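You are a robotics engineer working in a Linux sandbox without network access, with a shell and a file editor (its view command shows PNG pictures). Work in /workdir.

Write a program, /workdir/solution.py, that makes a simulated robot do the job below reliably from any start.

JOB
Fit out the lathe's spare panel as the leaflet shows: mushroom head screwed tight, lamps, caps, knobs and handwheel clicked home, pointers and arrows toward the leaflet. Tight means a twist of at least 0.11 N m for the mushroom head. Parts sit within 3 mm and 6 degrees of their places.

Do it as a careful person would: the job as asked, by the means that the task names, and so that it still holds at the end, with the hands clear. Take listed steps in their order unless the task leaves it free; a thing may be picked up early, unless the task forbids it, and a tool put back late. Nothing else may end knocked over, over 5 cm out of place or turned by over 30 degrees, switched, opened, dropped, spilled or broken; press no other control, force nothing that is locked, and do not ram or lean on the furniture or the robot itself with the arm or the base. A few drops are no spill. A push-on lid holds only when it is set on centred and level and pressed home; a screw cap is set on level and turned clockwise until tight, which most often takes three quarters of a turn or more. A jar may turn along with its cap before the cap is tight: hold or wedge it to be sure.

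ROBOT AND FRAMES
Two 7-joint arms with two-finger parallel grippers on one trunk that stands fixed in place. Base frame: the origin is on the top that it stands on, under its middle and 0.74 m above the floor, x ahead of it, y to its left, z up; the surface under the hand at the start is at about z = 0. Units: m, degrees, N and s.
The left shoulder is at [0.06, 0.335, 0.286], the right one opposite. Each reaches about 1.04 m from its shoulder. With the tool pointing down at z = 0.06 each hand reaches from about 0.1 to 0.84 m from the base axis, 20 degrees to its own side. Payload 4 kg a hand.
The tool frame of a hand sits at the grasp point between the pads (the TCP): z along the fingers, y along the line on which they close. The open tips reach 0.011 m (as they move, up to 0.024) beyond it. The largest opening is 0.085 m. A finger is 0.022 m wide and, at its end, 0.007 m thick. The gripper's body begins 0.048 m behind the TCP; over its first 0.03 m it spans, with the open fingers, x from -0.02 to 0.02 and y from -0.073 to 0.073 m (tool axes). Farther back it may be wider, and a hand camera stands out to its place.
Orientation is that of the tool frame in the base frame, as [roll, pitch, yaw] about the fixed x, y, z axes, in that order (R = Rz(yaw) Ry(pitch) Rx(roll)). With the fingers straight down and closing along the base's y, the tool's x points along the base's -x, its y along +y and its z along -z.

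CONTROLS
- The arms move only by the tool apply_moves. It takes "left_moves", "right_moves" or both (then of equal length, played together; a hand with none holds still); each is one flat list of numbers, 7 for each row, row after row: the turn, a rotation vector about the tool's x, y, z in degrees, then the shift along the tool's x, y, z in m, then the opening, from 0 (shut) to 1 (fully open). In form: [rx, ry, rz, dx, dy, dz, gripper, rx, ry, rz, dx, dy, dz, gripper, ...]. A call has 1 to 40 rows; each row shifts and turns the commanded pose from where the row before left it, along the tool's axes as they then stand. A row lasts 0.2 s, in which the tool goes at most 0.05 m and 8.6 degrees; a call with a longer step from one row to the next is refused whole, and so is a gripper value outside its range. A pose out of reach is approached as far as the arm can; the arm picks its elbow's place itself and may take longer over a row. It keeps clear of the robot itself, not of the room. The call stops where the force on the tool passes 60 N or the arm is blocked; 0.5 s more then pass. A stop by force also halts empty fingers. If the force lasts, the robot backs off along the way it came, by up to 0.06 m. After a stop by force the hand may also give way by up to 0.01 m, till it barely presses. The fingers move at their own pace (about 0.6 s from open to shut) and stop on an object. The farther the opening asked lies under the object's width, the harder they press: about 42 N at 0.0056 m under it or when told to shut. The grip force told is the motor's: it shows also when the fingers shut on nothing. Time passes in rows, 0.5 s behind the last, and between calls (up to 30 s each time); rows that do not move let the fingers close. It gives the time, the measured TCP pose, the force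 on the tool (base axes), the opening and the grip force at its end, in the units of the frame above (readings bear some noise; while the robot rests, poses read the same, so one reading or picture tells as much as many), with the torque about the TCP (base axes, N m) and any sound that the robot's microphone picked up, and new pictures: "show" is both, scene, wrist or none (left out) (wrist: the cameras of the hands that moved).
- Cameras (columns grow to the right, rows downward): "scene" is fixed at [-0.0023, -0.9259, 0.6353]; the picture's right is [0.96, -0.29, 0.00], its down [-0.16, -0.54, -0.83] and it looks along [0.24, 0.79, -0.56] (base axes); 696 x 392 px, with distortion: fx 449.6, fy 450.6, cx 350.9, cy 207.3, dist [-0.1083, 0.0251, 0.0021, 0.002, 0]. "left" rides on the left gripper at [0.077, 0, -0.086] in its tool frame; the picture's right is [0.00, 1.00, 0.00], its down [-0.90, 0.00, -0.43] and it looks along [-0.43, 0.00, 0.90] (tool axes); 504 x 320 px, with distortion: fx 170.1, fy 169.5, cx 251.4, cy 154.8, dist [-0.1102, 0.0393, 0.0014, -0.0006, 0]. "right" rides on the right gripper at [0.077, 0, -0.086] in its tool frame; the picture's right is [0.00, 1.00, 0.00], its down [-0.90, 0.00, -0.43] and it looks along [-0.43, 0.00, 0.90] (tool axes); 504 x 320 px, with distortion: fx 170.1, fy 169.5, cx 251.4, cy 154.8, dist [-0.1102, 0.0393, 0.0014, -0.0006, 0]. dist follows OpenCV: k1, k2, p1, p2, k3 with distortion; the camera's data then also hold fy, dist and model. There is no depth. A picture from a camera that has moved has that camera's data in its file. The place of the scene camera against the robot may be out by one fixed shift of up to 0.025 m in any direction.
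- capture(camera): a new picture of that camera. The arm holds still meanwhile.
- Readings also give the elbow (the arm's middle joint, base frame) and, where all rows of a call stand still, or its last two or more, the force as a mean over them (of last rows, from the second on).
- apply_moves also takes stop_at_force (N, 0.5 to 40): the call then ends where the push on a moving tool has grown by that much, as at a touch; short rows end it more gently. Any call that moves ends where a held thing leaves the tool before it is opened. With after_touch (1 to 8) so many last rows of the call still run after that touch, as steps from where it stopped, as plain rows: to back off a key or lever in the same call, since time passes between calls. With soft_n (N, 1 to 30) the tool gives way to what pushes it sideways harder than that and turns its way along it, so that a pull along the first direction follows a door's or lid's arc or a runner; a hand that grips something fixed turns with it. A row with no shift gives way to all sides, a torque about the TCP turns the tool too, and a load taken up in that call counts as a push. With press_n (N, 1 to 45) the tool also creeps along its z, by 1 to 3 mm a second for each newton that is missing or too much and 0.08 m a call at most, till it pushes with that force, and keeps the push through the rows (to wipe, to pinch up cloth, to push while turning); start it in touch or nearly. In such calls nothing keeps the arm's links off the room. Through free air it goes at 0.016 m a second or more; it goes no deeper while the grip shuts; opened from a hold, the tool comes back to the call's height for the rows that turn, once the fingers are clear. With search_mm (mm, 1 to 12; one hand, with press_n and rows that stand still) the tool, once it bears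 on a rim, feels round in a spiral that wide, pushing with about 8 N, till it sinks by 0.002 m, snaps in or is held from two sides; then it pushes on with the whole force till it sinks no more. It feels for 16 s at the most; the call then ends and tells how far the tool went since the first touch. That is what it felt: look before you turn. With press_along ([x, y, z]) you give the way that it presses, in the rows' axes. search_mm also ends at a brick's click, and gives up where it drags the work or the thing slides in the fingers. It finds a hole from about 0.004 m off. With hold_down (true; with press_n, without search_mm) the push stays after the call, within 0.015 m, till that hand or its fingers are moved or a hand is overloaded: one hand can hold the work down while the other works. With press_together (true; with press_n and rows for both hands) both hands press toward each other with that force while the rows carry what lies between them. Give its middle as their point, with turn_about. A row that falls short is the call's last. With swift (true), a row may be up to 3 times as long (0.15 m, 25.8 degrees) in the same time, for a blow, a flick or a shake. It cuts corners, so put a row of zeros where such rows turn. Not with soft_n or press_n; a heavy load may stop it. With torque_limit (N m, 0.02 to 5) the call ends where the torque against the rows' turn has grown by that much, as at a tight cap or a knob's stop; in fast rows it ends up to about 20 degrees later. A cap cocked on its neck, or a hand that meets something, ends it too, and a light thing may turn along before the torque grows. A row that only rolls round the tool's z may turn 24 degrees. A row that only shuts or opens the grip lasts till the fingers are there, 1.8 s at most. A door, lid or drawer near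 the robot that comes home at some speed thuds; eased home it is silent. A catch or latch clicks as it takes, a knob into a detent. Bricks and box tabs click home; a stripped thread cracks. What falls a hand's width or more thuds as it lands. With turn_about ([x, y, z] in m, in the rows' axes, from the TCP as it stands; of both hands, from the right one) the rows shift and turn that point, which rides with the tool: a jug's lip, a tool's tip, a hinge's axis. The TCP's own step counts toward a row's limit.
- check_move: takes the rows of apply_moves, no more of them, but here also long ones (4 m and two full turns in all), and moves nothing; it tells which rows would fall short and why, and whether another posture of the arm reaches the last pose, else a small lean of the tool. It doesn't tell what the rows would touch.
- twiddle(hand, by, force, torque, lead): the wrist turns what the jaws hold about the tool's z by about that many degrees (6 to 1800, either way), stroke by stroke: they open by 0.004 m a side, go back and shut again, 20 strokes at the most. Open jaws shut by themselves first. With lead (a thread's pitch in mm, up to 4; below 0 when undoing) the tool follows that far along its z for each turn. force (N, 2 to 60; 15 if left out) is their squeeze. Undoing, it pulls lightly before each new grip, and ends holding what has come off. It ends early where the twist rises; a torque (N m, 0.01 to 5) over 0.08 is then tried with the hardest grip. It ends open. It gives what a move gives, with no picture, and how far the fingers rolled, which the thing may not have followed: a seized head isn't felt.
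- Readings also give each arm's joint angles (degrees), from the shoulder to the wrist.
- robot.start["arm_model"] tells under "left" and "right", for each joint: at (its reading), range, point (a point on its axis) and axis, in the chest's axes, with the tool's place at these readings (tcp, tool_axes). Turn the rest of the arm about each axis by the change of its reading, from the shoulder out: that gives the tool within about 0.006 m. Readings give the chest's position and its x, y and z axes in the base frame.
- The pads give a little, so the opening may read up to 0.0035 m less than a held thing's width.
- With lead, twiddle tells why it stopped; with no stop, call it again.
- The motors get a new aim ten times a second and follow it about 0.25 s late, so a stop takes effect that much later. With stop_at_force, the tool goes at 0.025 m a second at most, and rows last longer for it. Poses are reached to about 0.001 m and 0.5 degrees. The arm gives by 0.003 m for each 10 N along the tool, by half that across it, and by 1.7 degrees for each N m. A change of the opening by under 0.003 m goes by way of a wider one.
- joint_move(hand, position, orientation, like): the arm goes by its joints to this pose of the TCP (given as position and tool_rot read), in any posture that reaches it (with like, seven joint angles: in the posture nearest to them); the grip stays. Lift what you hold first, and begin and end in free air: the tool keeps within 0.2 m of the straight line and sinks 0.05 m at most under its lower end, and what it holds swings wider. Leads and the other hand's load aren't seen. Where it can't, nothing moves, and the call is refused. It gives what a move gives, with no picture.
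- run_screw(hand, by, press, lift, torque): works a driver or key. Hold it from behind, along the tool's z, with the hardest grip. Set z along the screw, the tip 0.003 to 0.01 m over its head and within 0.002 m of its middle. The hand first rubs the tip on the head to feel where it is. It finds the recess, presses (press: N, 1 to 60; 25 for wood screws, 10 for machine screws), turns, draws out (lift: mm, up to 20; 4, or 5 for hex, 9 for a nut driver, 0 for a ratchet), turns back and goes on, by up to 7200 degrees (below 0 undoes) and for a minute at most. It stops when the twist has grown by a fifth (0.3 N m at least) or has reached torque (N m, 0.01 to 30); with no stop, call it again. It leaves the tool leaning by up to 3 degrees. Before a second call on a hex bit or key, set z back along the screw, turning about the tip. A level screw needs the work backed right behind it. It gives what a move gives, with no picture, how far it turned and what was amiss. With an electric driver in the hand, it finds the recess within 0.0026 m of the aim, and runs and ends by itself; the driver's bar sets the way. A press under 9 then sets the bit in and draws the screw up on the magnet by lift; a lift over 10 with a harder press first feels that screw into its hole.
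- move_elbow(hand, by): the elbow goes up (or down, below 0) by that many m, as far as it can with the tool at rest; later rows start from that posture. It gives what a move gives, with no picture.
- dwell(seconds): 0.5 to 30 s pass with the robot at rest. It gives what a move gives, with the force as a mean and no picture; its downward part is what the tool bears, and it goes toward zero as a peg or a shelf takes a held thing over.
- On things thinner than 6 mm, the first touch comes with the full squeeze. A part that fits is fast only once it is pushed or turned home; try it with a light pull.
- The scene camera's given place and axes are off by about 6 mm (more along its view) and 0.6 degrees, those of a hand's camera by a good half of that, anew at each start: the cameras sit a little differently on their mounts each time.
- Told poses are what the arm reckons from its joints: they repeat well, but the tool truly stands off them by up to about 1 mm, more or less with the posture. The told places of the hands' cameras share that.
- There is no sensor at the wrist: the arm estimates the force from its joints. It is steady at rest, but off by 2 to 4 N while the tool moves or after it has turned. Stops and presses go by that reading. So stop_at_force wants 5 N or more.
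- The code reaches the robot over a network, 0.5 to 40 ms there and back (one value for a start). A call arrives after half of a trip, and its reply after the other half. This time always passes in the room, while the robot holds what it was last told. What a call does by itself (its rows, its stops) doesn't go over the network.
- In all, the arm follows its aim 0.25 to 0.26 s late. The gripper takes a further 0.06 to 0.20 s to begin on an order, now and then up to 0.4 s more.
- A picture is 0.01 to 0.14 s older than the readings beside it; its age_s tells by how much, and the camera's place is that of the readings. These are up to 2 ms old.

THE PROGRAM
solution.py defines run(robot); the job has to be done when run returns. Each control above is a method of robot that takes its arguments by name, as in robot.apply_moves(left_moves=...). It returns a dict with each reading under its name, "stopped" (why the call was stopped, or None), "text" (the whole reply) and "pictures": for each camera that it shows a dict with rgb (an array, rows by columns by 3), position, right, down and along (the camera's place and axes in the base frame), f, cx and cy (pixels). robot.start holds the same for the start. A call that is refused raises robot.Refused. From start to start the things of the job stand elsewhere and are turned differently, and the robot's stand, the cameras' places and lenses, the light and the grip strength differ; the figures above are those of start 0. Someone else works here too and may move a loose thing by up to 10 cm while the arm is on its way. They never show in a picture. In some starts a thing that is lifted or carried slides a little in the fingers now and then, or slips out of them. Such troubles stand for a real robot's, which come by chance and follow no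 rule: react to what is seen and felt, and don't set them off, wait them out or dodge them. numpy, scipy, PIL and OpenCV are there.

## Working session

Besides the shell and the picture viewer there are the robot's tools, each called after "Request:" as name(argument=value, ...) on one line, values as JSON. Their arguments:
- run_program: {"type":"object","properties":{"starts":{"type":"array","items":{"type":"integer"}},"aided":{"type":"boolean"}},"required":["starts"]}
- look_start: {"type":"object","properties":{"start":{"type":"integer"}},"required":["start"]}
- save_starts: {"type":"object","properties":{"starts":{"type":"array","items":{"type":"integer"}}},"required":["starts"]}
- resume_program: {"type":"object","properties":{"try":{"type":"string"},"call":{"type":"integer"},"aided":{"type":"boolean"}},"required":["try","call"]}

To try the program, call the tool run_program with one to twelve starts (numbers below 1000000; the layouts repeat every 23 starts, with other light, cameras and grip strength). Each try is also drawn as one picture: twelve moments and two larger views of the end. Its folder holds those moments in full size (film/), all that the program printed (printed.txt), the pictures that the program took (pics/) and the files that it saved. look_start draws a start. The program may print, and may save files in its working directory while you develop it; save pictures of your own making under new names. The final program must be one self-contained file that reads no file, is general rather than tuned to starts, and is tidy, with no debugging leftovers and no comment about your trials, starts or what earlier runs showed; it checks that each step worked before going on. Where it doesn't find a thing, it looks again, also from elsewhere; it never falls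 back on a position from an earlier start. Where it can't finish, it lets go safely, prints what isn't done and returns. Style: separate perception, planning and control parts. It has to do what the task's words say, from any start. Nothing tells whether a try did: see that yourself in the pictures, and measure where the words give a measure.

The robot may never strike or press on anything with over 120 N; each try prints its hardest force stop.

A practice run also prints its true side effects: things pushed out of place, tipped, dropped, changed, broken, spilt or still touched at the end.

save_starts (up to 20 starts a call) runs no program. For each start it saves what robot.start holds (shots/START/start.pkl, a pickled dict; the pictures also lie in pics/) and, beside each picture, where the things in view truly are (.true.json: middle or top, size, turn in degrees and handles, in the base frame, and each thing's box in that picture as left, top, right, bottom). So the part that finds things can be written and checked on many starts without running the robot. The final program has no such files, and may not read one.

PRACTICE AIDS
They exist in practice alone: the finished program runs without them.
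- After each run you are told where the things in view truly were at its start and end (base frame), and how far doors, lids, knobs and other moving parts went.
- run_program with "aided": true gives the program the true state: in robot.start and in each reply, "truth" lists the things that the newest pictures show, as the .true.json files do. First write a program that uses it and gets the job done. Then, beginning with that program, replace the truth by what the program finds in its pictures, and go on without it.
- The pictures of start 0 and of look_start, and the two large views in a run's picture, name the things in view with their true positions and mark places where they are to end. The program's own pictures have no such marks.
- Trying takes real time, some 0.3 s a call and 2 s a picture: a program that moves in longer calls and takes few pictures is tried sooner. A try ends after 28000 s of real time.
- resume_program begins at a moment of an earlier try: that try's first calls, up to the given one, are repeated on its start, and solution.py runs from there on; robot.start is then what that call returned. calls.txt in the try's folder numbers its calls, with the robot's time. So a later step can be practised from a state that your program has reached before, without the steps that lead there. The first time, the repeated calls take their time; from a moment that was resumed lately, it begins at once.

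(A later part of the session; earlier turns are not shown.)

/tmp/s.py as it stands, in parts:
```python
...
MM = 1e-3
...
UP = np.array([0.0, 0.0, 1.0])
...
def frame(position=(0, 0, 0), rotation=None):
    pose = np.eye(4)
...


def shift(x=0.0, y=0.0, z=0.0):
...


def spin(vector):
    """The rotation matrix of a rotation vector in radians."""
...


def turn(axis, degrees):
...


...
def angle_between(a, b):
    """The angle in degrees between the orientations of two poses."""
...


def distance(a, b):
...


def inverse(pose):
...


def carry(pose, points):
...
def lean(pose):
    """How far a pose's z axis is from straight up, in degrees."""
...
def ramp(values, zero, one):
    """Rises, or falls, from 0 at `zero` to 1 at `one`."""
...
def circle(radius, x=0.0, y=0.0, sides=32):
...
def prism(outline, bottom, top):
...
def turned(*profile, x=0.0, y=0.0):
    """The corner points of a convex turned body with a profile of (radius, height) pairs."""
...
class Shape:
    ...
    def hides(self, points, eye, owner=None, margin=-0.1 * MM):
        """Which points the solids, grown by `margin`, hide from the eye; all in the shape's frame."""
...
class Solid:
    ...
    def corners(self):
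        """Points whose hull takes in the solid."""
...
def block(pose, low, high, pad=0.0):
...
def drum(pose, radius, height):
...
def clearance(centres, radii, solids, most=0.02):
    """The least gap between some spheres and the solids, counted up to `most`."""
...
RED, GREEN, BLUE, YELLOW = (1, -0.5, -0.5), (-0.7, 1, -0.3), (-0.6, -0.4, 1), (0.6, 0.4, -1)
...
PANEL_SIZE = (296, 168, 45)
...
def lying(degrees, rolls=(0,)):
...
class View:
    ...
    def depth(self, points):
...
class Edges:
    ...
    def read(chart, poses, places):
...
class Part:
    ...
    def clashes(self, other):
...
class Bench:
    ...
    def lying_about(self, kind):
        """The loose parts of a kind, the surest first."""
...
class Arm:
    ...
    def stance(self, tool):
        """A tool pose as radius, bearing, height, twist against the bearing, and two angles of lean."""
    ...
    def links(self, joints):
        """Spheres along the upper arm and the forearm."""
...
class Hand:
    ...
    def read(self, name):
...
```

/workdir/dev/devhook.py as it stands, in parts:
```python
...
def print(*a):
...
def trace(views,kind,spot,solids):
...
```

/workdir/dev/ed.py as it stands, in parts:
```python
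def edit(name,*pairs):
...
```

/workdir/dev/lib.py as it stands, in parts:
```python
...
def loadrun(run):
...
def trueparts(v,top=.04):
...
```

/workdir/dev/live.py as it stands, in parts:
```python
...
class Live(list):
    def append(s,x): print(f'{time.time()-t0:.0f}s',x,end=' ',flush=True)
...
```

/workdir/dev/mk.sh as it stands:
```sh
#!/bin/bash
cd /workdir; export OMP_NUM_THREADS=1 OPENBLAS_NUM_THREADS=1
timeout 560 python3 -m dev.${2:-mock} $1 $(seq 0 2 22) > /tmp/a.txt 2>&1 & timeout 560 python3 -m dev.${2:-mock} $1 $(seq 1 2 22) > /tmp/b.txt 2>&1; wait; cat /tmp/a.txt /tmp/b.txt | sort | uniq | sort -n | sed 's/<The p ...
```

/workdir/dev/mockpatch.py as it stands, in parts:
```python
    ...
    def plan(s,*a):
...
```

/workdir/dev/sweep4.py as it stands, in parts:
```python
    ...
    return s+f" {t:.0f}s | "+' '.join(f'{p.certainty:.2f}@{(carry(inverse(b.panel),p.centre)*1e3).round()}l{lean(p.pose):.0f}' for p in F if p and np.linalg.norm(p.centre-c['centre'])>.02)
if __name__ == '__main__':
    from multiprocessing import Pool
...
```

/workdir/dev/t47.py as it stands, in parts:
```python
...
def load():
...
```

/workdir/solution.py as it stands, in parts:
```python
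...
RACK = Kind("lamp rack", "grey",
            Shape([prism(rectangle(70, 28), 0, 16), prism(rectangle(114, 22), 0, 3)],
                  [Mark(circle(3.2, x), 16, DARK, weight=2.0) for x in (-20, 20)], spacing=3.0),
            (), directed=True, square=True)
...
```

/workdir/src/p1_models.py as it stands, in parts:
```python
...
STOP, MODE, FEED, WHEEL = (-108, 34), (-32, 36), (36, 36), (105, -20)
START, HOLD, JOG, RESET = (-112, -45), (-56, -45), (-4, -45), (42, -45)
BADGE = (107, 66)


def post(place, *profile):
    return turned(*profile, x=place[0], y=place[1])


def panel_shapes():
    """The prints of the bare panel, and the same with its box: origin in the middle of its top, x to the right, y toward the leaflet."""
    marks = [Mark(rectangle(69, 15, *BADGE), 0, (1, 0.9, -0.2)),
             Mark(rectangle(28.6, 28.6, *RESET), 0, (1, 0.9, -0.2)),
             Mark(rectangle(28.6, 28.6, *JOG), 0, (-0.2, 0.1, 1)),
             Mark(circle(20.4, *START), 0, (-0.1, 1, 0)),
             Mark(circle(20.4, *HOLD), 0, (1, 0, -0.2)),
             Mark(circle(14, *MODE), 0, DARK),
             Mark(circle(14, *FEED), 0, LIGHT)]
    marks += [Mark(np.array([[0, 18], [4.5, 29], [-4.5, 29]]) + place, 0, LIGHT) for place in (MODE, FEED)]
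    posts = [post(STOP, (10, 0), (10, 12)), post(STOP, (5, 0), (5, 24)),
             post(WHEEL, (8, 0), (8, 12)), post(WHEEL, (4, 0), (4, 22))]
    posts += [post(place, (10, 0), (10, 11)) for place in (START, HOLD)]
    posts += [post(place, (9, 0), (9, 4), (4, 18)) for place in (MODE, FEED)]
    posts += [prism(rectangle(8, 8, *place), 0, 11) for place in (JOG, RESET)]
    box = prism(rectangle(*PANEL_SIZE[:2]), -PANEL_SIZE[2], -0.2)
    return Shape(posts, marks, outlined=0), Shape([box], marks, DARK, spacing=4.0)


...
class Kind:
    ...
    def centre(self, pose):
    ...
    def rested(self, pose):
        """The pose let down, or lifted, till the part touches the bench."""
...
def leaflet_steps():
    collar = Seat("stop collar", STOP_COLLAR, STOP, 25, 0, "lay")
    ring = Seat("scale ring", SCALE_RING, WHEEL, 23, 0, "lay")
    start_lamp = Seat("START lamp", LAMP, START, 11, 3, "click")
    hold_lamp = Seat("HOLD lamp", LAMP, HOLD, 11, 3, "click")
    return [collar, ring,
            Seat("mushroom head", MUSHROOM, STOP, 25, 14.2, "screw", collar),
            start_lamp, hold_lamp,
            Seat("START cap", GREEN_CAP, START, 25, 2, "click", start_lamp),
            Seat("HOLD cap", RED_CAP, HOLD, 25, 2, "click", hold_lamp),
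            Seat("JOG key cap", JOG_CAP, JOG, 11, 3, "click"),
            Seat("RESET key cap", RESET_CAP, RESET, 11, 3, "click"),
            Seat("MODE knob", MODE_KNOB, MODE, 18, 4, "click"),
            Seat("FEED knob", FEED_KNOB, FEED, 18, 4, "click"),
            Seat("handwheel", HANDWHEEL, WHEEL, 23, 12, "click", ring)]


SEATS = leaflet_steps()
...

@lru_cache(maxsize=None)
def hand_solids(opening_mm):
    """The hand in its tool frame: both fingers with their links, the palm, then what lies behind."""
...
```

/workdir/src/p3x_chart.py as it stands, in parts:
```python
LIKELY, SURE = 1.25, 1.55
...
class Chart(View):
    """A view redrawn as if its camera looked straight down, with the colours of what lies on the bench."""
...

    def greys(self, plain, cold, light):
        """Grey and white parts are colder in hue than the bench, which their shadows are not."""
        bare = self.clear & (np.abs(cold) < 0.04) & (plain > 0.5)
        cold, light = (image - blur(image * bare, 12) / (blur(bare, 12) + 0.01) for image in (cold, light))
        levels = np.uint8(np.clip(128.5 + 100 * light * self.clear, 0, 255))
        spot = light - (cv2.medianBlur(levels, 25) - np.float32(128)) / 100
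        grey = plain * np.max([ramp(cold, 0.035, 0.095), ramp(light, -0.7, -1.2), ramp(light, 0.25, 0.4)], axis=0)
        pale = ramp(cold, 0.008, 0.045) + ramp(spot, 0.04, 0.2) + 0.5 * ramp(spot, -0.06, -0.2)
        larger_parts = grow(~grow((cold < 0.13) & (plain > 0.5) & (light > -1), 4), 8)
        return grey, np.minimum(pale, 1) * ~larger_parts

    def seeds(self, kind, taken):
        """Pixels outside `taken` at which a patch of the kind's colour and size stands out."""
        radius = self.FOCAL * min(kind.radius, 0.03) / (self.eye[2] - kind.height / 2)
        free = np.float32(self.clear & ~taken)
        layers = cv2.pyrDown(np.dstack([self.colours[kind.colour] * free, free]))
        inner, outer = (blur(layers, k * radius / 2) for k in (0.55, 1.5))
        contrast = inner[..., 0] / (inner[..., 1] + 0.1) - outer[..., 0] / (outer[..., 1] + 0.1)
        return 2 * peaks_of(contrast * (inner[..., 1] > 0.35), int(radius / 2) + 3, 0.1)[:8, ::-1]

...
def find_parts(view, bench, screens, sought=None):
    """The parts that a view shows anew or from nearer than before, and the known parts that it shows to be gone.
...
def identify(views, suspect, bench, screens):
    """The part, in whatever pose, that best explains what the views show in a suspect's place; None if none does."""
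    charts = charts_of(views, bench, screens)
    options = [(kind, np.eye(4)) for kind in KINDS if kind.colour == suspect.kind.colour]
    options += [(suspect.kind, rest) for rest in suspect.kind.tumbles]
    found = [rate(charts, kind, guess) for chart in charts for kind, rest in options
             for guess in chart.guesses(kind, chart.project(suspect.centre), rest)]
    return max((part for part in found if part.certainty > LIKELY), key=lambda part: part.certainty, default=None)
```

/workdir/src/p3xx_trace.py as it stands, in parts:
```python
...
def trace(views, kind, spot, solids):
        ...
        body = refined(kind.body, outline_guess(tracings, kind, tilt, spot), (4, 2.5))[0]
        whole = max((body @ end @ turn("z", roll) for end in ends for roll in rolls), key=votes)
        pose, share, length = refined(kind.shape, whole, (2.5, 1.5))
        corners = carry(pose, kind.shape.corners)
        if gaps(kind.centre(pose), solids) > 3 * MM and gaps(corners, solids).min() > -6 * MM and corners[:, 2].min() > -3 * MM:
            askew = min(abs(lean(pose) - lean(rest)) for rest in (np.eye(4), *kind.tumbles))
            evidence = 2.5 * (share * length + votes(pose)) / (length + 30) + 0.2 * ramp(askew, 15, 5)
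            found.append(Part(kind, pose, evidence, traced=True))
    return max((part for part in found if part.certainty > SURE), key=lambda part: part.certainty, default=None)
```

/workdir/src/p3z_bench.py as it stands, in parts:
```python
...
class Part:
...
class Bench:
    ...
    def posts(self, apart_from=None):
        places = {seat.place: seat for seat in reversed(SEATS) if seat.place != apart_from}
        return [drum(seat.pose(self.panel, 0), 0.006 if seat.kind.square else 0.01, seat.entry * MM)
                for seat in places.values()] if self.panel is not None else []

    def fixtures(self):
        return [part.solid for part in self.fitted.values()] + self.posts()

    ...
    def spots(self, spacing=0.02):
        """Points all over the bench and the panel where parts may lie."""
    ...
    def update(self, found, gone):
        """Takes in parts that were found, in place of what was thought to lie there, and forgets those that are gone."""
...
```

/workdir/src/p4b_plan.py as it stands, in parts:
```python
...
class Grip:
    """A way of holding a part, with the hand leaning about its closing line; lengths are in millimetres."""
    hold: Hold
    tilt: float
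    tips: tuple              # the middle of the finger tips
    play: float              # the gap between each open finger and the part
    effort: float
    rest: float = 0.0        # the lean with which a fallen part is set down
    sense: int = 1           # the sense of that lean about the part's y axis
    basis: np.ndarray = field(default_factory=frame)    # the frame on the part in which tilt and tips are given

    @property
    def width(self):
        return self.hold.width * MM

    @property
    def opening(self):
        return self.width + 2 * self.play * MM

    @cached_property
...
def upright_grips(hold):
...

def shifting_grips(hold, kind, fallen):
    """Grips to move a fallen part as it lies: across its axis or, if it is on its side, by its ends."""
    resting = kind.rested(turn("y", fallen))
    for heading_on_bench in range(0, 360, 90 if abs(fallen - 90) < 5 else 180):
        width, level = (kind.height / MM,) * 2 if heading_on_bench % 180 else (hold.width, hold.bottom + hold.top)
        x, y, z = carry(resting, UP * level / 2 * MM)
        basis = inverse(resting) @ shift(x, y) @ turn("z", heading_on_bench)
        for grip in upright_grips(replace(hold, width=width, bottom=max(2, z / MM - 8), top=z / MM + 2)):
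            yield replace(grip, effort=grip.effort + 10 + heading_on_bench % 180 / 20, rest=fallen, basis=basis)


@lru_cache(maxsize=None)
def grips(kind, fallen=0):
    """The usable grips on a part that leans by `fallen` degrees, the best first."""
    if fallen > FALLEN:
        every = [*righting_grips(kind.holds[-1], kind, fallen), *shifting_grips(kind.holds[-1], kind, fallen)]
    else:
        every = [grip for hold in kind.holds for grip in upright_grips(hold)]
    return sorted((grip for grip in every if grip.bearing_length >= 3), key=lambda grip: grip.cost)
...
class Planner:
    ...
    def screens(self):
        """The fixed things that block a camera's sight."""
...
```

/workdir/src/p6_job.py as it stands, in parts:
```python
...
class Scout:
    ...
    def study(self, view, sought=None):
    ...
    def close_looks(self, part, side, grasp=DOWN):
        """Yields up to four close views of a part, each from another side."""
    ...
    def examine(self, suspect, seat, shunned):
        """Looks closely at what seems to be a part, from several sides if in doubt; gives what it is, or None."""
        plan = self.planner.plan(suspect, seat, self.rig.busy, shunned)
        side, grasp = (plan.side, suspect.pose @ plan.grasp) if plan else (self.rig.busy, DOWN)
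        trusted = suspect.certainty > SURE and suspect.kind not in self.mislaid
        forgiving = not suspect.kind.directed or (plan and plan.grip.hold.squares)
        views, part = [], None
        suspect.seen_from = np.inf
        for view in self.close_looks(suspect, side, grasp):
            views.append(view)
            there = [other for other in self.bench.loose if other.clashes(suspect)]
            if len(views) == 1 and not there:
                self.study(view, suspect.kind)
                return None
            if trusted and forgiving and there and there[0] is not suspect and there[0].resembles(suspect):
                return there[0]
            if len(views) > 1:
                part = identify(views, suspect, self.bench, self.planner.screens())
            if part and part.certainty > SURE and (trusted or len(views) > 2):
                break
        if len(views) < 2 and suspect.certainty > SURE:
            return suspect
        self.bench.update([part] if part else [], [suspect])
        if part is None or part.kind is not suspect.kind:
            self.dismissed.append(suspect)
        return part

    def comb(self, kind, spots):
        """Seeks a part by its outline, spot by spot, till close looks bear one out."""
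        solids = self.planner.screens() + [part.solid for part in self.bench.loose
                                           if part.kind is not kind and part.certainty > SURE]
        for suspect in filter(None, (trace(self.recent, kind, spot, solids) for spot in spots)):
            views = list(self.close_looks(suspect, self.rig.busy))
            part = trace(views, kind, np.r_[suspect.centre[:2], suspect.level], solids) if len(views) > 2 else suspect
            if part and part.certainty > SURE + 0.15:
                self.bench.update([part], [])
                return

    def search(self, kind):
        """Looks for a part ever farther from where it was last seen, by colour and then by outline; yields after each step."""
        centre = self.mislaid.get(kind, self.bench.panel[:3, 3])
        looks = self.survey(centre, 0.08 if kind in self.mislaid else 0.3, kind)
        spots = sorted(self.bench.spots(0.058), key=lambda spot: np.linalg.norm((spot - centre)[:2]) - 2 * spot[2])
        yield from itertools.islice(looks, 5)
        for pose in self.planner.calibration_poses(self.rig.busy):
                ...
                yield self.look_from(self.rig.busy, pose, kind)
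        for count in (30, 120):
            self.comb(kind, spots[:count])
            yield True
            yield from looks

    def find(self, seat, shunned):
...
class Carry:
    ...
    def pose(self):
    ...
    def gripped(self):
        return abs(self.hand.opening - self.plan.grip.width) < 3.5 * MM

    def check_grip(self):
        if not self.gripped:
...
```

```bash
cd /workdir && cp -r src src_025 && python - <<'E'
from dev.ed import edit
edit('p3x_',("bare = self.clear & (np.abs(cold) < 0.04) & (plain > 0.5)","bare = self.clear & (np.abs(cold) < 0.04) & (plain > 0.5) & (light > -1.1)"))
edit('p3xx',("if part.certainty > SURE), key","if part.certainty > LIKELY), key"))
edit('p1',
("""BADGE = (107, 66)


def post(place, *profile):
    return turned(*profile, x=place[0], y=place[1])
""","""BADGE = (107, 66)
POSTS = {STOP: [(10, 12), (5, 24)], WHEEL: [(9, 12), (4, 22)], MODE: [(9, 6), (4, 18)], FEED: [(9, 6), (4, 18)],
         START: [(10, 11)], HOLD: [(10, 11)], JOG: [(5, 11)], RESET: [(5, 11)]}    # radii and heights of their steps
"""),
("    posts = [post(STOP,","    box = prism(","""    posts = [prism(circle(radius, *place), 0, height) for place, steps in POSTS.items() for radius, height in steps]
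"""))
edit('p3z',("        places = {seat.place","    def fixtures","""        places = [place for place in POSTS if place != apart_from and self.panel is not None]
        return [drum(self.panel @ shift(*np.multiply(place, MM)), (radius + 1) * MM, (height + 1) * MM)
                for place in places for radius, height in POSTS[place]]

"""))
edit('p4b',("def shifting_grips","@lru_cache(maxsize=None)\ndef grips",'''def shifting_grips(hold, kind, fallen):
    """Grips to move a fallen part as it lies: best across its axis, else from any side on which there is room."""
    resting = kind.rested(turn("y", fallen))
    middle = carry(resting, UP * (hold.bottom + hold.top) / 2 * MM)
    band = replace(hold, bottom=max(2, middle[2] / MM - 8), top=middle[2] / MM + 2)
    for angle in range(0, 360, 15):
        basis = inverse(resting) @ shift(*middle[:2]) @ turn("z", angle)
        width, effort, leeway = hold.width, 10, Grip.leeway
        if angle % 180:
            spans = carry(inverse(basis), kind.shape.corners)[:, 1]
            basis, width = basis @ shift(y=(spans.min() + spans.max()) / 2), np.ptp(spans) / MM
            effort, leeway = (14.5 if angle % 90 == 0 and abs(fallen - 90) < 5 else 16 + 5 * abs(np.sin(np.radians(angle)))), width - 4
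        for grip in upright_grips(replace(band, width=width)):
            if angle % 90 == 0 or grip.tips[0] == 0:
                yield replace(grip, effort=grip.effort + effort, rest=fallen, basis=basis, leeway=leeway)


'''),
("""# the frame on the part in which tilt and tips are given
""","""# the frame on the part in which tilt and tips are given
    leeway: float = 3.5      # how far the shut fingers may be off the width of the hold
"""))
edit('p6',("< 3.5 * MM\n\n    def check_grip","< self.plan.grip.leeway * MM\n\n    def check_grip"),
("""            if len(views) == 1 and not there:
                self.study(view, suspect.kind)
""","""            if len(views) == 1 and not there and not any(map(suspect.clashes, self.dismissed)):
                self.dismissed.append(suspect)
                self.study(view, suspect.kind)
"""),
("    def comb(","    def search(",'''    def comb(self, kind, spots):
        """Seeks a part by its outline at some spots, and takes the first find that close looks bear out."""
        solids = self.planner.screens() + [part.solid for part in self.bench.loose
                                           if part.kind is not kind and part.certainty > SURE]
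        suspects = filter(None, (trace(self.recent, kind, spot, solids) for spot in spots))
        for suspect in sorted(suspects, key=lambda part: -part.certainty)[:3]:
            views = list(self.close_looks(suspect, self.rig.busy))
            part = trace(views, kind, np.r_[suspect.centre[:2], suspect.level], solids) if len(views) > 2 else suspect
            agreed = part and part is not suspect and distance(part.pose, suspect.pose) < 2 * MM
            if part and part.certainty > SURE + (-0.2 if agreed else 0.15):
                self.bench.update([part], [])
                return

'''),
("""        for count in (30, 120):
            self.comb(kind, spots[:count])
            yield True
            yield from looks
""","""        for count, further_looks in ((8, 0), (30, None), (120, 0)):
            self.comb(kind, spots[:count])
            yield True
            yield from itertools.islice(looks, further_looks)
"""))
E
cat > dev/t62.py <<'E'
from dev.lib import *
def one(a):
    run,lab,x,n=a
    V,b,P=loadrun(run); seat=[s for s in SEATS if s.label==lab][0]
    for s in SEATS[:SEATS.index(seat)]: b.fitted[s]=Part(s.kind,s.pose(b.panel))
    p=Part(seat.kind,frame(np.array(x[:3])*MM,spin(np.radians(x[3:]))),2,traced=n); b.loose=[p]
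    t=time.time(); r=P.plan(p,seat,'left',[])
    return run,lab,round(time.time()-t),r and (r.side,round(r.grip.hold.width),r.grip.tilt,r.grip.tips[0],r.grip.play,r.grip.rest,round(r.grip.cost))
if __name__=='__main__':
    from multiprocessing import Pool
    for l in Pool(2).map(one,[('025_start301','HOLD lamp',[212,17,6,16,89,-16],0),('025_start303','MODE knob',[311,-131,66,-107,-90,-53],1),('025_start305','MODE knob',[282,-20,65,-134,-3,74],1),('025_start307','JOG key cap',[11,-64,15,177,31,0],0)]): print(l)
E
OMP_NUM_THREADS=1 python -m dev.t62
```

```text
('025_start301', 'HOLD lamp', 27, None)
('025_start303', 'MODE knob', 12, ('left', 41, 0, 0, 7, 129, 22))
('025_start305', 'MODE knob', 54, None)
('025_start307', 'JOG key cap', 41, None)
```

```bash
cd /workdir && diff -r src_025 src | head -150 && cat src/p*.py > /tmp/s.py && python -m py_compile /tmp/s.py && echo compiled
```

```text
diff -r src_025/p1_models.py src/p1_models.py
14,17c14,15
< 
< 
< def post(place, *profile):
<     return turned(*profile, x=place[0], y=place[1])
---
> POSTS = {STOP: [(10, 12), (5, 24)], WHEEL: [(9, 12), (4, 22)], MODE: [(9, 6), (4, 18)], FEED: [(9, 6), (4, 18)],
>          START: [(10, 11)], HOLD: [(10, 11)], JOG: [(5, 11)], RESET: [(5, 11)]}    # radii and heights of their steps
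30,34c28
<     posts = [post(STOP, (10, 0), (10, 12)), post(STOP, (5, 0), (5, 24)),
<              post(WHEEL, (8, 0), (8, 12)), post(WHEEL, (4, 0), (4, 22))]
<     posts += [post(place, (10, 0), (10, 11)) for place in (START, HOLD)]
<     posts += [post(place, (9, 0), (9, 4), (4, 18)) for place in (MODE, FEED)]
<     posts += [prism(rectangle(8, 8, *place), 0, 11) for place in (JOG, RESET)]
---
>     posts = [prism(circle(radius, *place), 0, height) for place, steps in POSTS.items() for radius, height in steps]
diff -r src_025/p3x_chart.py src/p3x_chart.py
70c70
<         bare = self.clear & (np.abs(cold) < 0.04) & (plain > 0.5)
---
>         bare = self.clear & (np.abs(cold) < 0.04) & (plain > 0.5) & (light > -1.1)
diff -r src_025/p3xx_trace.py src/p3xx_trace.py
85c85
<     return max((part for part in found if part.certainty > SURE), key=lambda part: part.certainty, default=None)
---
>     return max((part for part in found if part.certainty > LIKELY), key=lambda part: part.certainty, default=None)
diff -r src_025/p3z_bench.py src/p3z_bench.py
68,70c68,70
<         places = {seat.place: seat for seat in reversed(SEATS) if seat.place != apart_from}
<         return [drum(seat.pose(self.panel, 0), 0.006 if seat.kind.square else 0.01, seat.entry * MM)
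<                 for seat in places.values()] if self.panel is not None else []
---
>         places = [place for place in POSTS if place != apart_from and self.panel is not None]
>         return [drum(self.panel @ shift(*np.multiply(place, MM)), (radius + 1) * MM, (height + 1) * MM)
>                 for place in places for radius, height in POSTS[place]]
diff -r src_025/p4b_plan.py src/p4b_plan.py
16a17
>     leeway: float = 3.5      # how far the shut fingers may be off the width of the hold
72c73
<     """Grips to move a fallen part as it lies: across its axis or, if it is on its side, by its ends."""
---
>     """Grips to move a fallen part as it lies: best across its axis, else from any side on which there is room."""
74,79c75,86
<     for heading_on_bench in range(0, 360, 90 if abs(fallen - 90) < 5 else 180):
<         width, level = (kind.height / MM,) * 2 if heading_on_bench % 180 else (hold.width, hold.bottom + hold.top)
<         x, y, z = carry(resting, UP * level / 2 * MM)
<         basis = inverse(resting) @ shift(x, y) @ turn("z", heading_on_bench)
<         for grip in upright_grips(replace(hold, width=width, bottom=max(2, z / MM - 8), top=z / MM + 2)):
<             yield replace(grip, effort=grip.effort + 10 + heading_on_bench % 180 / 20, rest=fallen, basis=basis)
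---
>     middle = carry(resting, UP * (hold.bottom + hold.top) / 2 * MM)
>     band = replace(hold, bottom=max(2, middle[2] / MM - 8), top=middle[2] / MM + 2)
>     for angle in range(0, 360, 15):
>         basis = inverse(resting) @ shift(*middle[:2]) @ turn("z", angle)
>         width, effort, leeway = hold.width, 10, Grip.leeway
>         if angle % 180:
>             spans = carry(inverse(basis), kind.shape.corners)[:, 1]
>             basis, width = basis @ shift(y=(spans.min() + spans.max()) / 2), np.ptp(spans) / MM
>             effort, leeway = (14.5 if angle % 90 == 0 and abs(fallen - 90) < 5 else 16 + 5 * abs(np.sin(np.radians(angle)))), width - 4
>         for grip in upright_grips(replace(band, width=width)):
>             if angle % 90 == 0 or grip.tips[0] == 0:
>                 yield replace(grip, effort=grip.effort + effort, rest=fallen, basis=basis, leeway=leeway)
diff -r src_025/p6_job.py src/p6_job.py
134c134,135
<             if len(views) == 1 and not there:
---
>             if len(views) == 1 and not there and not any(map(suspect.clashes, self.dismissed)):
>                 self.dismissed.append(suspect)
151c152
<         """Seeks a part by its outline, spot by spot, till close looks bear one out."""
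---
>         """Seeks a part by its outline at some spots, and takes the first find that close looks bear out."""
154c155,156
<         for suspect in filter(None, (trace(self.recent, kind, spot, solids) for spot in spots)):
---
>         suspects = filter(None, (trace(self.recent, kind, spot, solids) for spot in spots))
>         for suspect in sorted(suspects, key=lambda part: -part.certainty)[:3]:
157c159,160
<             if part and part.certainty > SURE + 0.15:
---
>             agreed = part and part is not suspect and distance(part.pose, suspect.pose) < 2 * MM
>             if part and part.certainty > SURE + (-0.2 if agreed else 0.15):
170c173
<         for count in (30, 120):
---
>         for count, further_looks in ((8, 0), (30, None), (120, 0)):
173c176
<             yield from looks
---
>             yield from itertools.islice(looks, further_looks)
215c218
<         return abs(self.hand.opening - self.plan.grip.width) < 3.5 * MM
---
>         return abs(self.hand.opening - self.plan.grip.width) < self.plan.grip.leeway * MM
compiled
```

```bash
cd /workdir && grep -hE "^   (trace|comb)" runs/025_start30*/log.txt | cut -c4-75 | uniq | tr '\n' '|' | cut -c1-4200; echo; cat > dev/t63.py <<'E'
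from dev.t47 import *
C=load()
def one(i):
    c=C[i]; K=c['kind']; b=c['bench']
    S=c['planner'].screens()+[p.solid for p in b.loose if np.linalg.norm(p.centre-c['centre'])>.015]+[drum(frame(e-UP*.012),NAMES[n].radius,.02) for n,e in c['earlier']]
    V=[c['firstview']]+[v for a,v in c['views']]
    P=sorted(b.spots(.058),key=lambda s:np.linalg.norm((s-c['centre'])[:2])-2*s[2]*(c['centre'][2]>.045))[:6]
    F=sorted(filter(None,(trace(V,K,q,S) for q in P)),key=lambda p:-p.certainty)
    return f"{i} {K.name[:9]} "+' '.join(f"{p.certainty:.2f}"+('T' if np.linalg.norm(p.centre-c['centre'])<.005 else f"@{(carry(inverse(b.panel),p.centre)*1e3).round().astype(int)}e{np.linalg.norm(p.centre-c['centre'])*1e3:.0f}") for p in F)
if __name__ == '__main__':
    from multiprocessing import Pool
    cv2.setNumThreads(1)
    with Pool(2) as p:
        for l in p.imap(one, range(0,44)): print(l, flush=True)
E
OMP_NUM_THREADS=1 timeout 570 python -m dev.t63
```

```text
trace 9 stop collar [287.8  47.4  51.1] h-171 l2 c3.48|trace 4 stop collar [287.5  47.3  50.9] h-10 l2 c3.30|comb (29.2s) stop collar 30|trace 9 feed knob [344.8 -82.7  57.7] h-89 l1 c2.41|trace 4 feed knob [344.8 -82.7  58. ] h-89 l1 c2.31|comb (8.3s) feed knob 30|trace 9 handwheel [ 275.  -104.6   74.5] h-87 l1 c2.67|trace 4 handwheel [ 274.6 -105.    74. ] h-85 l2 c2.42|comb (18.4s) handwheel 30|trace 9 stop collar [ 312.4 -236.    69.3] h-92 l90 c1.60|comb (142.7s) stop collar 30|comb (115.6s) mode knob 30|comb (118.1s) mode knob 30|comb (381.5s) mode knob 120|trace 9 feed knob [333.8 -77.8  57.8] h-79 l1 c2.61|trace 4 feed knob [333.7 -78.4  57.9] h-79 l0 c2.29|comb (12.0s) feed knob 30|comb (166.1s) handwheel 30|comb (99.3s) mode knob 30|comb (122.5s) scale ring 30|trace 44 scale ring [ 359.3 -213.1   74.3] h-96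 l89 c1.73|comb (445.8s) scale ring 120|trace 9 jog key cap [ 266.6 -119.4   52.4] h-88 l2 c3.01|trace 4 jog key cap [ 266.9 -119.1   52.9] h-88 l2 c2.66|comb (11.8s) jog key cap 30|trace 9 reset key cap [ 231.1 -191.7   55.2] h88 l89 c1.70|trace 4 reset key cap [ 230.5 -191.2   55.6] h-94 l90 c2.80|comb (11.1s) reset key cap 30|trace 9 mode knob [ 313.4 -121.5   57.2] h79 l129 c2.04|trace 4 mode knob [ 313.5 -121.5   57.7] h82 l129 c2.37|comb (17.7s) mode knob 30|trace 9 scale ring [ 358.8 -215.6   75. ] h106 l89 c1.66|comb (157.1s) scale ring 30|comb (425.0s) scale ring 120|trace 9 jog key cap [350.8  15.7  52.8] h-107 l6 c2.54|trace 4 jog key cap [350.1  15.1  52.6] h-108 l1 c2.37|comb (34.6s) jog key cap 30|trace 9 jog key cap [ 324.5 -160.7   52.8] h94 l2 c2.71|trace 4 jog key cap [ 324.6 -160.3   52.5] h94 l2 c2.68|comb (11.8s) jog key cap 30|trace 9 mode knob [272.3 -14.9  59.5] h24 l116 c1.90|trace 4 mode knob [272.2 -14.9  59.6] h25 l115 c1.57|comb (124.8s) mode knob 30|trace 48 mode knob [272.3 -14.8  59.4] h24 l117 c1.87|trace 4 mode knob [271.9 -14.9  59.8] h29 l116 c1.59|comb (427.3s) mode knob 120|trace 9 mode knob [271.9 -14.7  59.4] h24 l115 c1.77|trace 4 mode knob [272.  -15.2  59.5] h25 l116 c1.78|comb (20.2s) mode knob 30|comb (43.8s) pilot lamp 30|trace 9 pilot lamp [282.6 -70.3  50.3] h145 l86 c2.19|trace 4 pilot lamp [283.2 -69.9  51.1] h-62 l90 c2.27|comb (12.6s) pilot lamp 30|trace 9 mode knob [ 298.2 -159.8   58.4] h-86 l1 c2.52|trace 4 mode knob [ 298.2 -159.9   58.2] h-86 l0 c2.36|comb (12.7s) mode knob 30|comb (167.1s) handwheel 30|

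0 stop coll 3.79T
1 scale rin 2.72T 1.72@[88 63 27]e72 1.56@[101  63  28]e66
2 mushroom  2.80T
3 mode knob 1.99T
4 feed knob 2.26T 1.32@[86 70 16]e77
5 handwheel 2.80T 2.57T
6 mushroom  2.36T
7 red butto 3.08T 1.38@[ -84 -127  -18]e14
8 mode knob 2.52T
9 feed knob 2.63T 2.56T 1.29@[ 93 -20  22]e51 1.28@[86 71 15]e44
10 handwheel 2.02T
11 jog key c 2.57T
12 reset key 3.10T
13 feed knob 2.47T
14 handwheel 1.67@[  48 -231  -20]e14
15 stop coll 
16 mushroom  3.25T
17 mode knob 2.64T
18 scale rin 3.16T 1.54@[98 57 24]e131
19 pilot lam 2.10T 1.67@[20 28 10]e5 1.64@[78 70  3]e71 1.25@[ -1 -42  18]e73
20 green but 2.23T
21 mode knob 1.76T
22 feed knob 2.05T
23 handwheel 2.03T
24 pilot lam 2.41T 1.84@[-69  30   7]e7
25 reset key 2.68T
26 handwheel 2.77T
27 scale rin 3.84T 2.63T
28 mode knob 2.17T
29 feed knob 2.06T
30 handwheel 1.94T
31 mushroom  2.61T
32 mode knob 2.54T
33 feed knob 2.35T 1.38@[107  71  17]e32 1.34@[ 92 -24  18]e76
34 scale rin 3.51T 3.51T 1.51@[119  67  24]e108 1.37@[53 47 25]e123
35 mushroom  1.83@[-208 -101  -25]e6
36 mode knob 2.31T
37 feed knob 2.45T
38 scale rin 2.79T 1.45@[94 63 27]e120
39 mushroom  
40 pilot lam 1.68T
41 mode knob 2.26T 2.25T
42 feed knob 2.36T 1.36@[85 70 16]e69 1.28@[85 70 17]e69
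43 handwheel 2.97T 2.97T 2.68T 2.68T
```

```bash
cd /workdir && python - <<'E'
from dev.ed import edit
edit('p6',
("    def comb(","    def search(",'''    def comb(self, kind, spots):
        """Seeks a part by its outline at some spots, and takes the first find that close looks bear out."""
        solids = self.planner.screens() + [part.solid for part in self.bench.loose
                                           if part.kind is not kind and part.certainty > SURE]
        suspects = [part for part in (trace(self.recent, kind, spot, solids) for spot in spots)
                    if part and sum(part.clashes(other) for other in self.doubtful if other.kind is kind) < 2]
        for suspect in sorted(suspects, key=lambda part: -part.certainty)[:3]:
            views = list(self.close_looks(suspect, self.rig.busy))
            part = trace(views, kind, np.r_[suspect.centre[:2], suspect.level], solids) if len(views) > 2 else suspect
            agreed = part and part is not suspect and distance(part.pose, suspect.pose) < 2 * MM
            if part and part.certainty > SURE + (-0.15 if agreed else 0.2):
                self.bench.update([part], [])
                if part.certainty < SURE + 0.2:
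                    self.doubtful.append(part)
                return

'''),
("""        self.dismissed = []  ""","""        self.doubtful = []         # weak finds by outline that have been given a try
        self.dismissed = []  """))
edit('p4b',("""            effort, leeway = (14.5 if angle % 90 == 0 and abs(fallen - 90) < 5 else 16 + 5 * abs(np.sin(np.radians(angle)))), width - 4
""","""            by_its_ends = angle % 90 == 0 and abs(fallen - 90) < 5
            effort, leeway = 14.5 if by_its_ends else 16 + 5 * abs(np.sin(np.radians(angle))), width - 4
"""))
E
cat src/p*.py > /tmp/s.py; awk 'length>120{n++} length>130{m++} END{print n,m}' /tmp/s.py; for f in src/p*.py; do awk -v f=$(basename $f) 'length>120{print f":"NR":"$0}' $f; done
```

```text
44 4
p0_head.py:160:        return cls(at_height(spots[near], marks[0].z) * MM, ramp(depths[near], -1, 1), unit(marks[0].tint), marks[0].facing)
p1_models.py:19:    """The prints of the bare panel, and the same with its box: origin in the middle of its top, x to the right, y toward the leaflet."""
p1_models.py:110:    return Kind(name, "grey", shape, holds, lying(90, range(0, 360, 60)) + lying(131, (0, 180)) + lying(180), directed=True)
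p1_models.py:120:                Shape([turned((9, 10), (20, 12.8), (20, 22.5), (14, 26.6), (6, 27.9)), turned((9, 0), (9, 15))], tint=RED),
p1_models.py:124:                  flanks=[Print(np.outer(np.arange(1, 15, 0.5), UP) * MM, ramp(np.arange(1, 15, 0.5), 8.6, 6.6), STEEL, 0)]),
p1_models.py:208:                (14, [(gap, tip - 38), (gap + 10, tip - 37), (gap + 31, tip - 46), (gap + 31, tip - 54), (gap, tip - 54)]),
p1_models.py:209:                (20, [(gap + 1, tip - 48), (gap + 31, tip - 50), (knuckle[0] + 9, knuckle[1] - 3), (36, -96), (7, -82)])]
p2_view.py:79:        seen = np.all((pixels > 3) & (pixels < np.array(self.rgb.shape[1::-1]) - 4), axis=1) & (self.depth(points) > 0.02)
p3x_chart.py:34:        self.layers = {name: np.float32(np.dstack([colour * self.clear, self.clear])) for name, colour in self.colours.items()}
p3x_chart.py:93:        """For each offset: how much more of the kind's colour lies inside its outline than around it, and the share in sight."""
p3x_chart.py:97:        outside = np.min([(spots @ sides[:, :2].T + sides[:, 2]).max(1) for sides in (ConvexHull(h).equations for h in hulls)], axis=0)
p3x_chart.py:100:        return inner[:, 0] / (inner[:, 1] + 1) - outer[:, 0] / (outer[:, 1] + 1), inner[:, 1] / (np.sum(outside < 0) + 1)
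p3x_chart.py:180:    spreads = [2 * MM, 2 * MM, 0.15 if kind.directed or tipped else 1e-6, 10 if tipped and kind.directed and not kind.square else 1e-6]
p3x_chart.py:185:    evidence = max(contrast + share + 0.7 * mark, 1.9 * min(contrast, 0.8) + 0.1 * share if kind is LAMP and not tipped else 0)
p3xx_trace.py:81:        if gaps(kind.centre(pose), solids) > 3 * MM and gaps(corners, solids).min() > -6 * MM and corners[:, 2].min() > -3 * MM:
p3z_bench.py:27:        return self.kind is other.kind and distance(self.pose, other.pose) < 5 * MM and angle_between(self.pose, other.pose) < 12
p3z_bench.py:46:        return block(self.panel, np.multiply(PANEL_SIZE, (-0.5, -0.5, -1)) * MM, np.multiply(PANEL_SIZE, (0.5, 0.5, 0)) * MM)
p3z_bench.py:57:            solids += [self.panel_box, block(self.panel, (-0.172, -0.012, -PANEL_TOP), (0.172, 0.012, 0.005 - PANEL_TOP)),
p3z_bench.py:95:        """Takes in parts that were found, in place of what was thought to lie there, and forgets those that are gone."""
p4a_arm.py:62:        spans = [carry(self.pose(stance[0], stance[1], z, *stance[3:]), self.wrist) - self.points[1] for z in (stance[2], height)]
p4a_arm.py:78:        return 3 * ramp(span, 0.33, 0.258) ** 2 + 3 * ramp(span, 0.64, 0.722) ** 2 + twist / 200 + 3 * ramp(twist, 110, 160)
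p4b_plan.py:146:        return self.bench.furniture() + self.bench.fixtures() + [solid for arm in self.arms.values() for solid in arm.column()]
p4b_plan.py:190:        _, end = cheapest([pose] + options, cost, lambda tool: 0 if all(map(clear, straight(pose, tool, 0.015))) else np.inf)
p4b_plan.py:208:                if joints is None or not clear(pose) or clearance(*arm.links(joints), large) < min(margin - 0.004, link_room):
p4b_plan.py:218:        """Postures that lead clear of everything to the one with the elbow straight up; none if there is no such way."""
p4b_plan.py:248:                repeats = sum(distance(tool, old) < 0.015 and angle_between(tool, old) < 35 for tool in tools for old in tried)
p4b_plan.py:252:                return sum(self.tightness(side, first @ turn("z", angle) @ second, grip, solids) for first, second, solids in ends)
p4b_plan.py:258:            sequel = [other for other in grips(part.kind, grip.rest) if grip.rest > 40 and other.sense == grip.sense][:1]
p4b_plan.py:270:                best = Plan(side, part, grip, grip.tool(taking), target @ turn("z", leaving) @ resting @ turn("z", -taking), seat)
p4b_plan.py:279:                 + 3 * ramp(gaps(points + 0.1 * UP, self.screens()), 0.08, 0.2) - np.linalg.norm(points - part.centre, axis=1))
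p4b_plan.py:281:            score += (8 if name == side else 1) * ramp(np.abs(np.linalg.norm(points - arm.base, axis=1) - 0.48), 0.26, 0.14)
p4b_plan.py:290:        options = [(side, seat.pose(self.bench.panel), seat, 0) for side in sides if lean(part.pose) < 1 and not part.traced]
p4b_plan.py:291:        options += [(side, spot, None, 8 + 2 * rank) for side in sides for rank, spot in enumerate(self.free_spots(side, part))]
p4b_plan.py:301:        """A hand and a pose for a clear, close look at a part: near to the grasp, but from another side than the eyes."""
p4b_plan.py:310:            likeness = sum(ramp(unit((eye - part.centre)[:2]) @ unit((other - part.centre)[:2]), 0, 1) for other in eyes)
p4b_plan.py:313:                    + angle_between(tool, grasp) / 90 + 6 * likeness - 12 * abs(part.pose[:2, 2] @ unit(eye - part.centre)[:2]))
p4b_plan.py:338:                room = min(hand_room(tool @ turn("z", roll), grip.width + 0.02, solids) for roll in range(-150, 151, 30))
p4b_plan.py:359:            for radius, bearing, twist in itertools.product((0.29, 0.42, 0.55, 0.66), range(-100, 101, 20), (-90, 0, 90)):
p6_job.py:95:            return weights @ chances / (1 + 0.5 * distance(self.rig.hands[side].aim, pose) + 0.4 * (side != self.rig.busy))
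p6_job.py:107:            return sum(seat.kind is kind for seat in SEATS) > sum(part.certainty > SURE for part in self.bench.lying_about(kind))
p6_job.py:169:        """Looks for a part ever farther from where it was last seen, by colour and then by outline; yields after each step."""
p6_job.py:250:        """Measures in one picture where the panel is and how the part sits in the fingers; gives whether the part showed."""
p6_job.py:253:            return self.bench.hides_panel(points, eye) | self.kind.shape.hides(carry(back, points), carry(back, eye), margin=MM)
p6_job.py:385:        turned_up = any(part.certainty > SURE and not any(map(part.clashes, known)) for part in self.bench.lying_about(kind))
```

```bash
cd /workdir && cat src/p*.py > /tmp/before.py && cat > dev/wrap.py <<'E'
import glob,ast
DOC={
'The prints of the bare panel, and the same with its box: origin in the middle of its top, x to the right, y toward the leaflet.':"The panel's prints, without and with its box: origin in the middle of its top, y toward the leaflet.",
"For each offset: how much more of the kind's colour lies inside its outline than around it, and the share in sight.":"For each offset: how much more of the kind's colour is in its outline than round it; the share in sight.",
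'Takes in parts that were found, in place of what was thought to lie there, and forgets those that are gone.':'Takes in found parts, in place of what was thought to lie there, and forgets those that are gone.',
'Postures that lead clear of everything to the one with the elbow straight up; none if there is no such way.':'Postures that lead clear of everything to the one with the elbow straight up, if there are any.',
'A hand and a pose for a clear, close look at a part: near to the grasp, but from another side than the eyes.':'A hand and a pose for a clear, close look at a part: near the grasp, from another side than the eyes.',
'Looks for a part ever farther from where it was last seen, by colour and then by outline; yields after each step.':'Looks ever farther from where a part was last seen, by colour and by outline; yields after each step.',
'Measures in one picture where the panel is and how the part sits in the fingers; gives whether the part showed.':'Measures where the panel is and how the part sits in the fingers; gives whether the part showed.'}
BREAK=['marks[0].facing)','lying(90, range(0, 360, 60))','tint=RED','ramp(np.arange(1, 15, 0.5), 8.6','(gap, tip - 54)]','(36, -96), (7, -82)','for name, colour in self.colours.items()','for sides in (ConvexHull','10 if tipped and kind.directed','1.9 * min(contrast, 0.8)','np.multiply(PANEL_SIZE, (0.5, 0.5, 0))','block(self.panel, (-0.172','for z in (stance[2], height)','lambda tool: 0 if all','for tool in tools for old in tried','for first, second, solids in ends','if grip.rest > 40 and other.sense','target @ turn("z", leaving)','for side in sides if lean(part.pose)','for side in sides for rank','for other in eyes','for roll in range(-150','for part in self.bench.lying_about(kind))']
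SWAP={
'        seen = np.all((pixels > 3) & (pixels < np.array(self.rgb.shape[1::-1]) - 4), axis=1) & (self.depth(points) > 0.02)':'        seen = (np.all((pixels > 3) & (pixels < np.array(self.rgb.shape[1::-1]) - 4), axis=1)\n                & (self.depth(points) > 0.02))',
'        return inner[:, 0] / (inner[:, 1] + 1) - outer[:, 0] / (outer[:, 1] + 1), inner[:, 1] / (np.sum(outside < 0) + 1)':'        return (inner[:, 0] / (inner[:, 1] + 1) - outer[:, 0] / (outer[:, 1] + 1),\n                inner[:, 1] / (np.sum(outside < 0) + 1))'}
PAREN=[('if ','and corners[:, 2].min()'),('return ','and angle_between(self.pose, other.pose) < 12'),('return ','+ twist / 200'),('return ','+ [solid for arm in self.arms.values()'),('if ','or clearance(*arm.links(joints), large) <'),('return ','> sum(part.certainty > SURE for'),('return ','| self.kind.shape.hides('),('return ','/ (1 + 0.5 * distance(self.rig.hands[side].aim'),('score += ','* ramp(np.abs(np.linalg.norm(points - arm.base')]
SAME=['- np.linalg.norm(points - part.centre, axis=1))','- 12 * abs(part.pose[:2, 2]']
def opener(s):
    st=[]
    for i,c in enumerate(s):
        if c in '([{': st.append(i)
        elif c in ')]}' and st: st.pop()
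    return st[-1]+1
def fix(l):
    if len(l)<=120: return l
    for a,b in DOC.items():
        if a in l: return l.replace(a,b)
    if l in SWAP: return SWAP[l]
    ind=len(l)-len(l.lstrip())
    for head,at in PAREN:
        if at in l:
            k=l.index(at); h=ind+len(head); end=':' if head=='if ' else ''
            return l[:h]+'('+l[h:k].rstrip()+'\n'+' '*(ind+8 if end else h+1)+l[k:].rstrip(':')+')'+end
    for at in SAME:
        if at in l: k=l.index(at); return l[:k].rstrip()+'\n'+' '*ind+l[k:]
    for at in BREAK+['range(-100, 101, 20)']:
        if at in l: k=l.rindex(at); return l[:k].rstrip()+'\n'+' '*opener(l[:k])+l[k:]
    print('LEFT',l); return l
for f in sorted(glob.glob('src/p*.py')):
    s='\n'.join(map(fix,open(f).read().split('\n'))); open(f,'w').write(s)
def norm(s):
    t=ast.parse(s)
    for n in ast.walk(t):
        if isinstance(n,ast.Expr) and isinstance(n.value,ast.Constant): n.value.value=''
    return ast.dump(t)
new=''.join(open(f).read() for f in sorted(glob.glob('src/p*.py')))
print('same tree',norm(new)==norm(open('/tmp/before.py').read()),[l for l in new.split('\n') if len(l)>120])
E
python dev/wrap.py; cat src/p*.py > /tmp/s.py; python -m pyflakes /tmp/s.py 2>&1 | head; dev/mk.sh 0
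```

```text
same tree True []
python3.13: No module named pyflakes
0 0 32s n233 R Rt-10 R La-7 L L R L L R Rh Rt-20 
1 0 29s n248 Rt-10 R L Rt-20a-4 Rt-10 L L R L L R Lt20 
2 0 65s n242 R Rt-20a-4 R R R L L L Rt-30 R Lt-20h Rt-30 
3 0 17s n244 R R L R R R R R L R Rt-10 L 
4 0 32s n239 Rt-10 Lt10 R R R R R R L R Rt-42a-4h Rt-10 
5 0 24s n230 R R Rt10 R R R Rt-10a4 L R Lt-10h L L 
6 0 18s n231 R L L L L L L R Lt-10 R L Lt10 
7 0 23s n247 R Rt-10 L L L R R L Rt-10 L Rt-20h Rt-30 
8 0 21s n223 L L L L L R Rt10 L Lt10 Lt-10h L R 
9 0 18s n234 L R Rt-10 L Lt-10 Ra4 R Lt-10a4 L Lt10 L L 
10 0 38s n224 R R L R R R R L L Lt-20h L Lt10 
11 0 18s n231 L L L Rt-10 Ra-4 R R L L L R Lt10 
12 0 30s n249 L Lt-10 Rt-20 L R R R L R R L L 
13 0 50s n263 R L Lt-10 L L L R Rt-10 Ra7STAGE L Rt-20 Rt-42a-4h Rt-10 
14 0 44s n269 R Lt10 <no clear way for the left hand> Lt10 L R R R L Rt-10 Lt10 R Rt-30 Rt-42 
15 0 17s n233 L L R Rt10 R R R L L L Lt10 R 
16 0 21s n257 Rt20a4 R Rt30 L L Lt10 L L L L L L 
17 0 28s n241 R Lt-10 Rt-10 Rt10 R R R L La4 R Lt10 R 
18 0 17s n229 R Rt-10 R Rt10 R R Rt10 Rt-20 La4 L L Lt-10 
19 0 40s n243 R Rt-10 R R L L L Lt-20 Lt-20STAGE L Lt-30 R Rt-10 
20 0 15s n218 R Rt-10 R R Ra4 Rt-10 R Rt-30 R Rt-10 Lt20 Rt-10 
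21 0 18s n234 R Rt-30a-7 R R R R R L Lt-10 R R Rt-10 
22 0 34s n260 Rt10 <no clear way for the right hand> Rt-10 L Lt-10 L L L R L R L L Lt20 
```

```bash
cd /workdir && cat > dev/t64.py <<'E'
from dev.lib import *
import dev.lib as L, inspect, textwrap
new=Chart.greys; src=open('src/p3x_chart.py').read(); a=src.index('    def greys'); e=src.index('    def seeds')
d={}; exec(textwrap.dedent(src[a:e]).replace(' & (light > -1.1)',''),L.__dict__,d); old=d['greys']
def one(run):
    V,b,P=loadrun(run); out=[]
    for g in (old,new):
        Chart.greys=g; hit=bad=0
        for v in V[2:16]:
            T=trueparts(v)
            for p in find_parts(v,b,P.screens())[0]:
                if p.kind is RACK: continue
                ok=any(t.kind is p.kind and distance(t.pose,p.pose)<.006 for t in T); hit+=ok; bad+=not ok
        out+=[hit,bad]
    return run,out
if __name__=='__main__':
    from multiprocessing import Pool
    cv2.setNumThreads(1)
    for l in Pool(2).map(one,[f'025_start{s}' for s in range(300,308)]): print(l)
E
OMP_NUM_THREADS=1 timeout 570 python -m dev.t64; cat src/p*.py > solution.py; rm -rf src_026; cp -r src src_026
```

```text
('025_start300', [36, 0, 36, 0])
('025_start301', [39, 0, 39, 0])
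('025_start302', [43, 0, 43, 0])
('025_start303', [27, 2, 27, 3])
('025_start304', [34, 2, 34, 2])
('025_start305', [46, 1, 46, 1])
('025_start306', [40, 0, 40, 1])
('025_start307', [43, 0, 43, 0])
```

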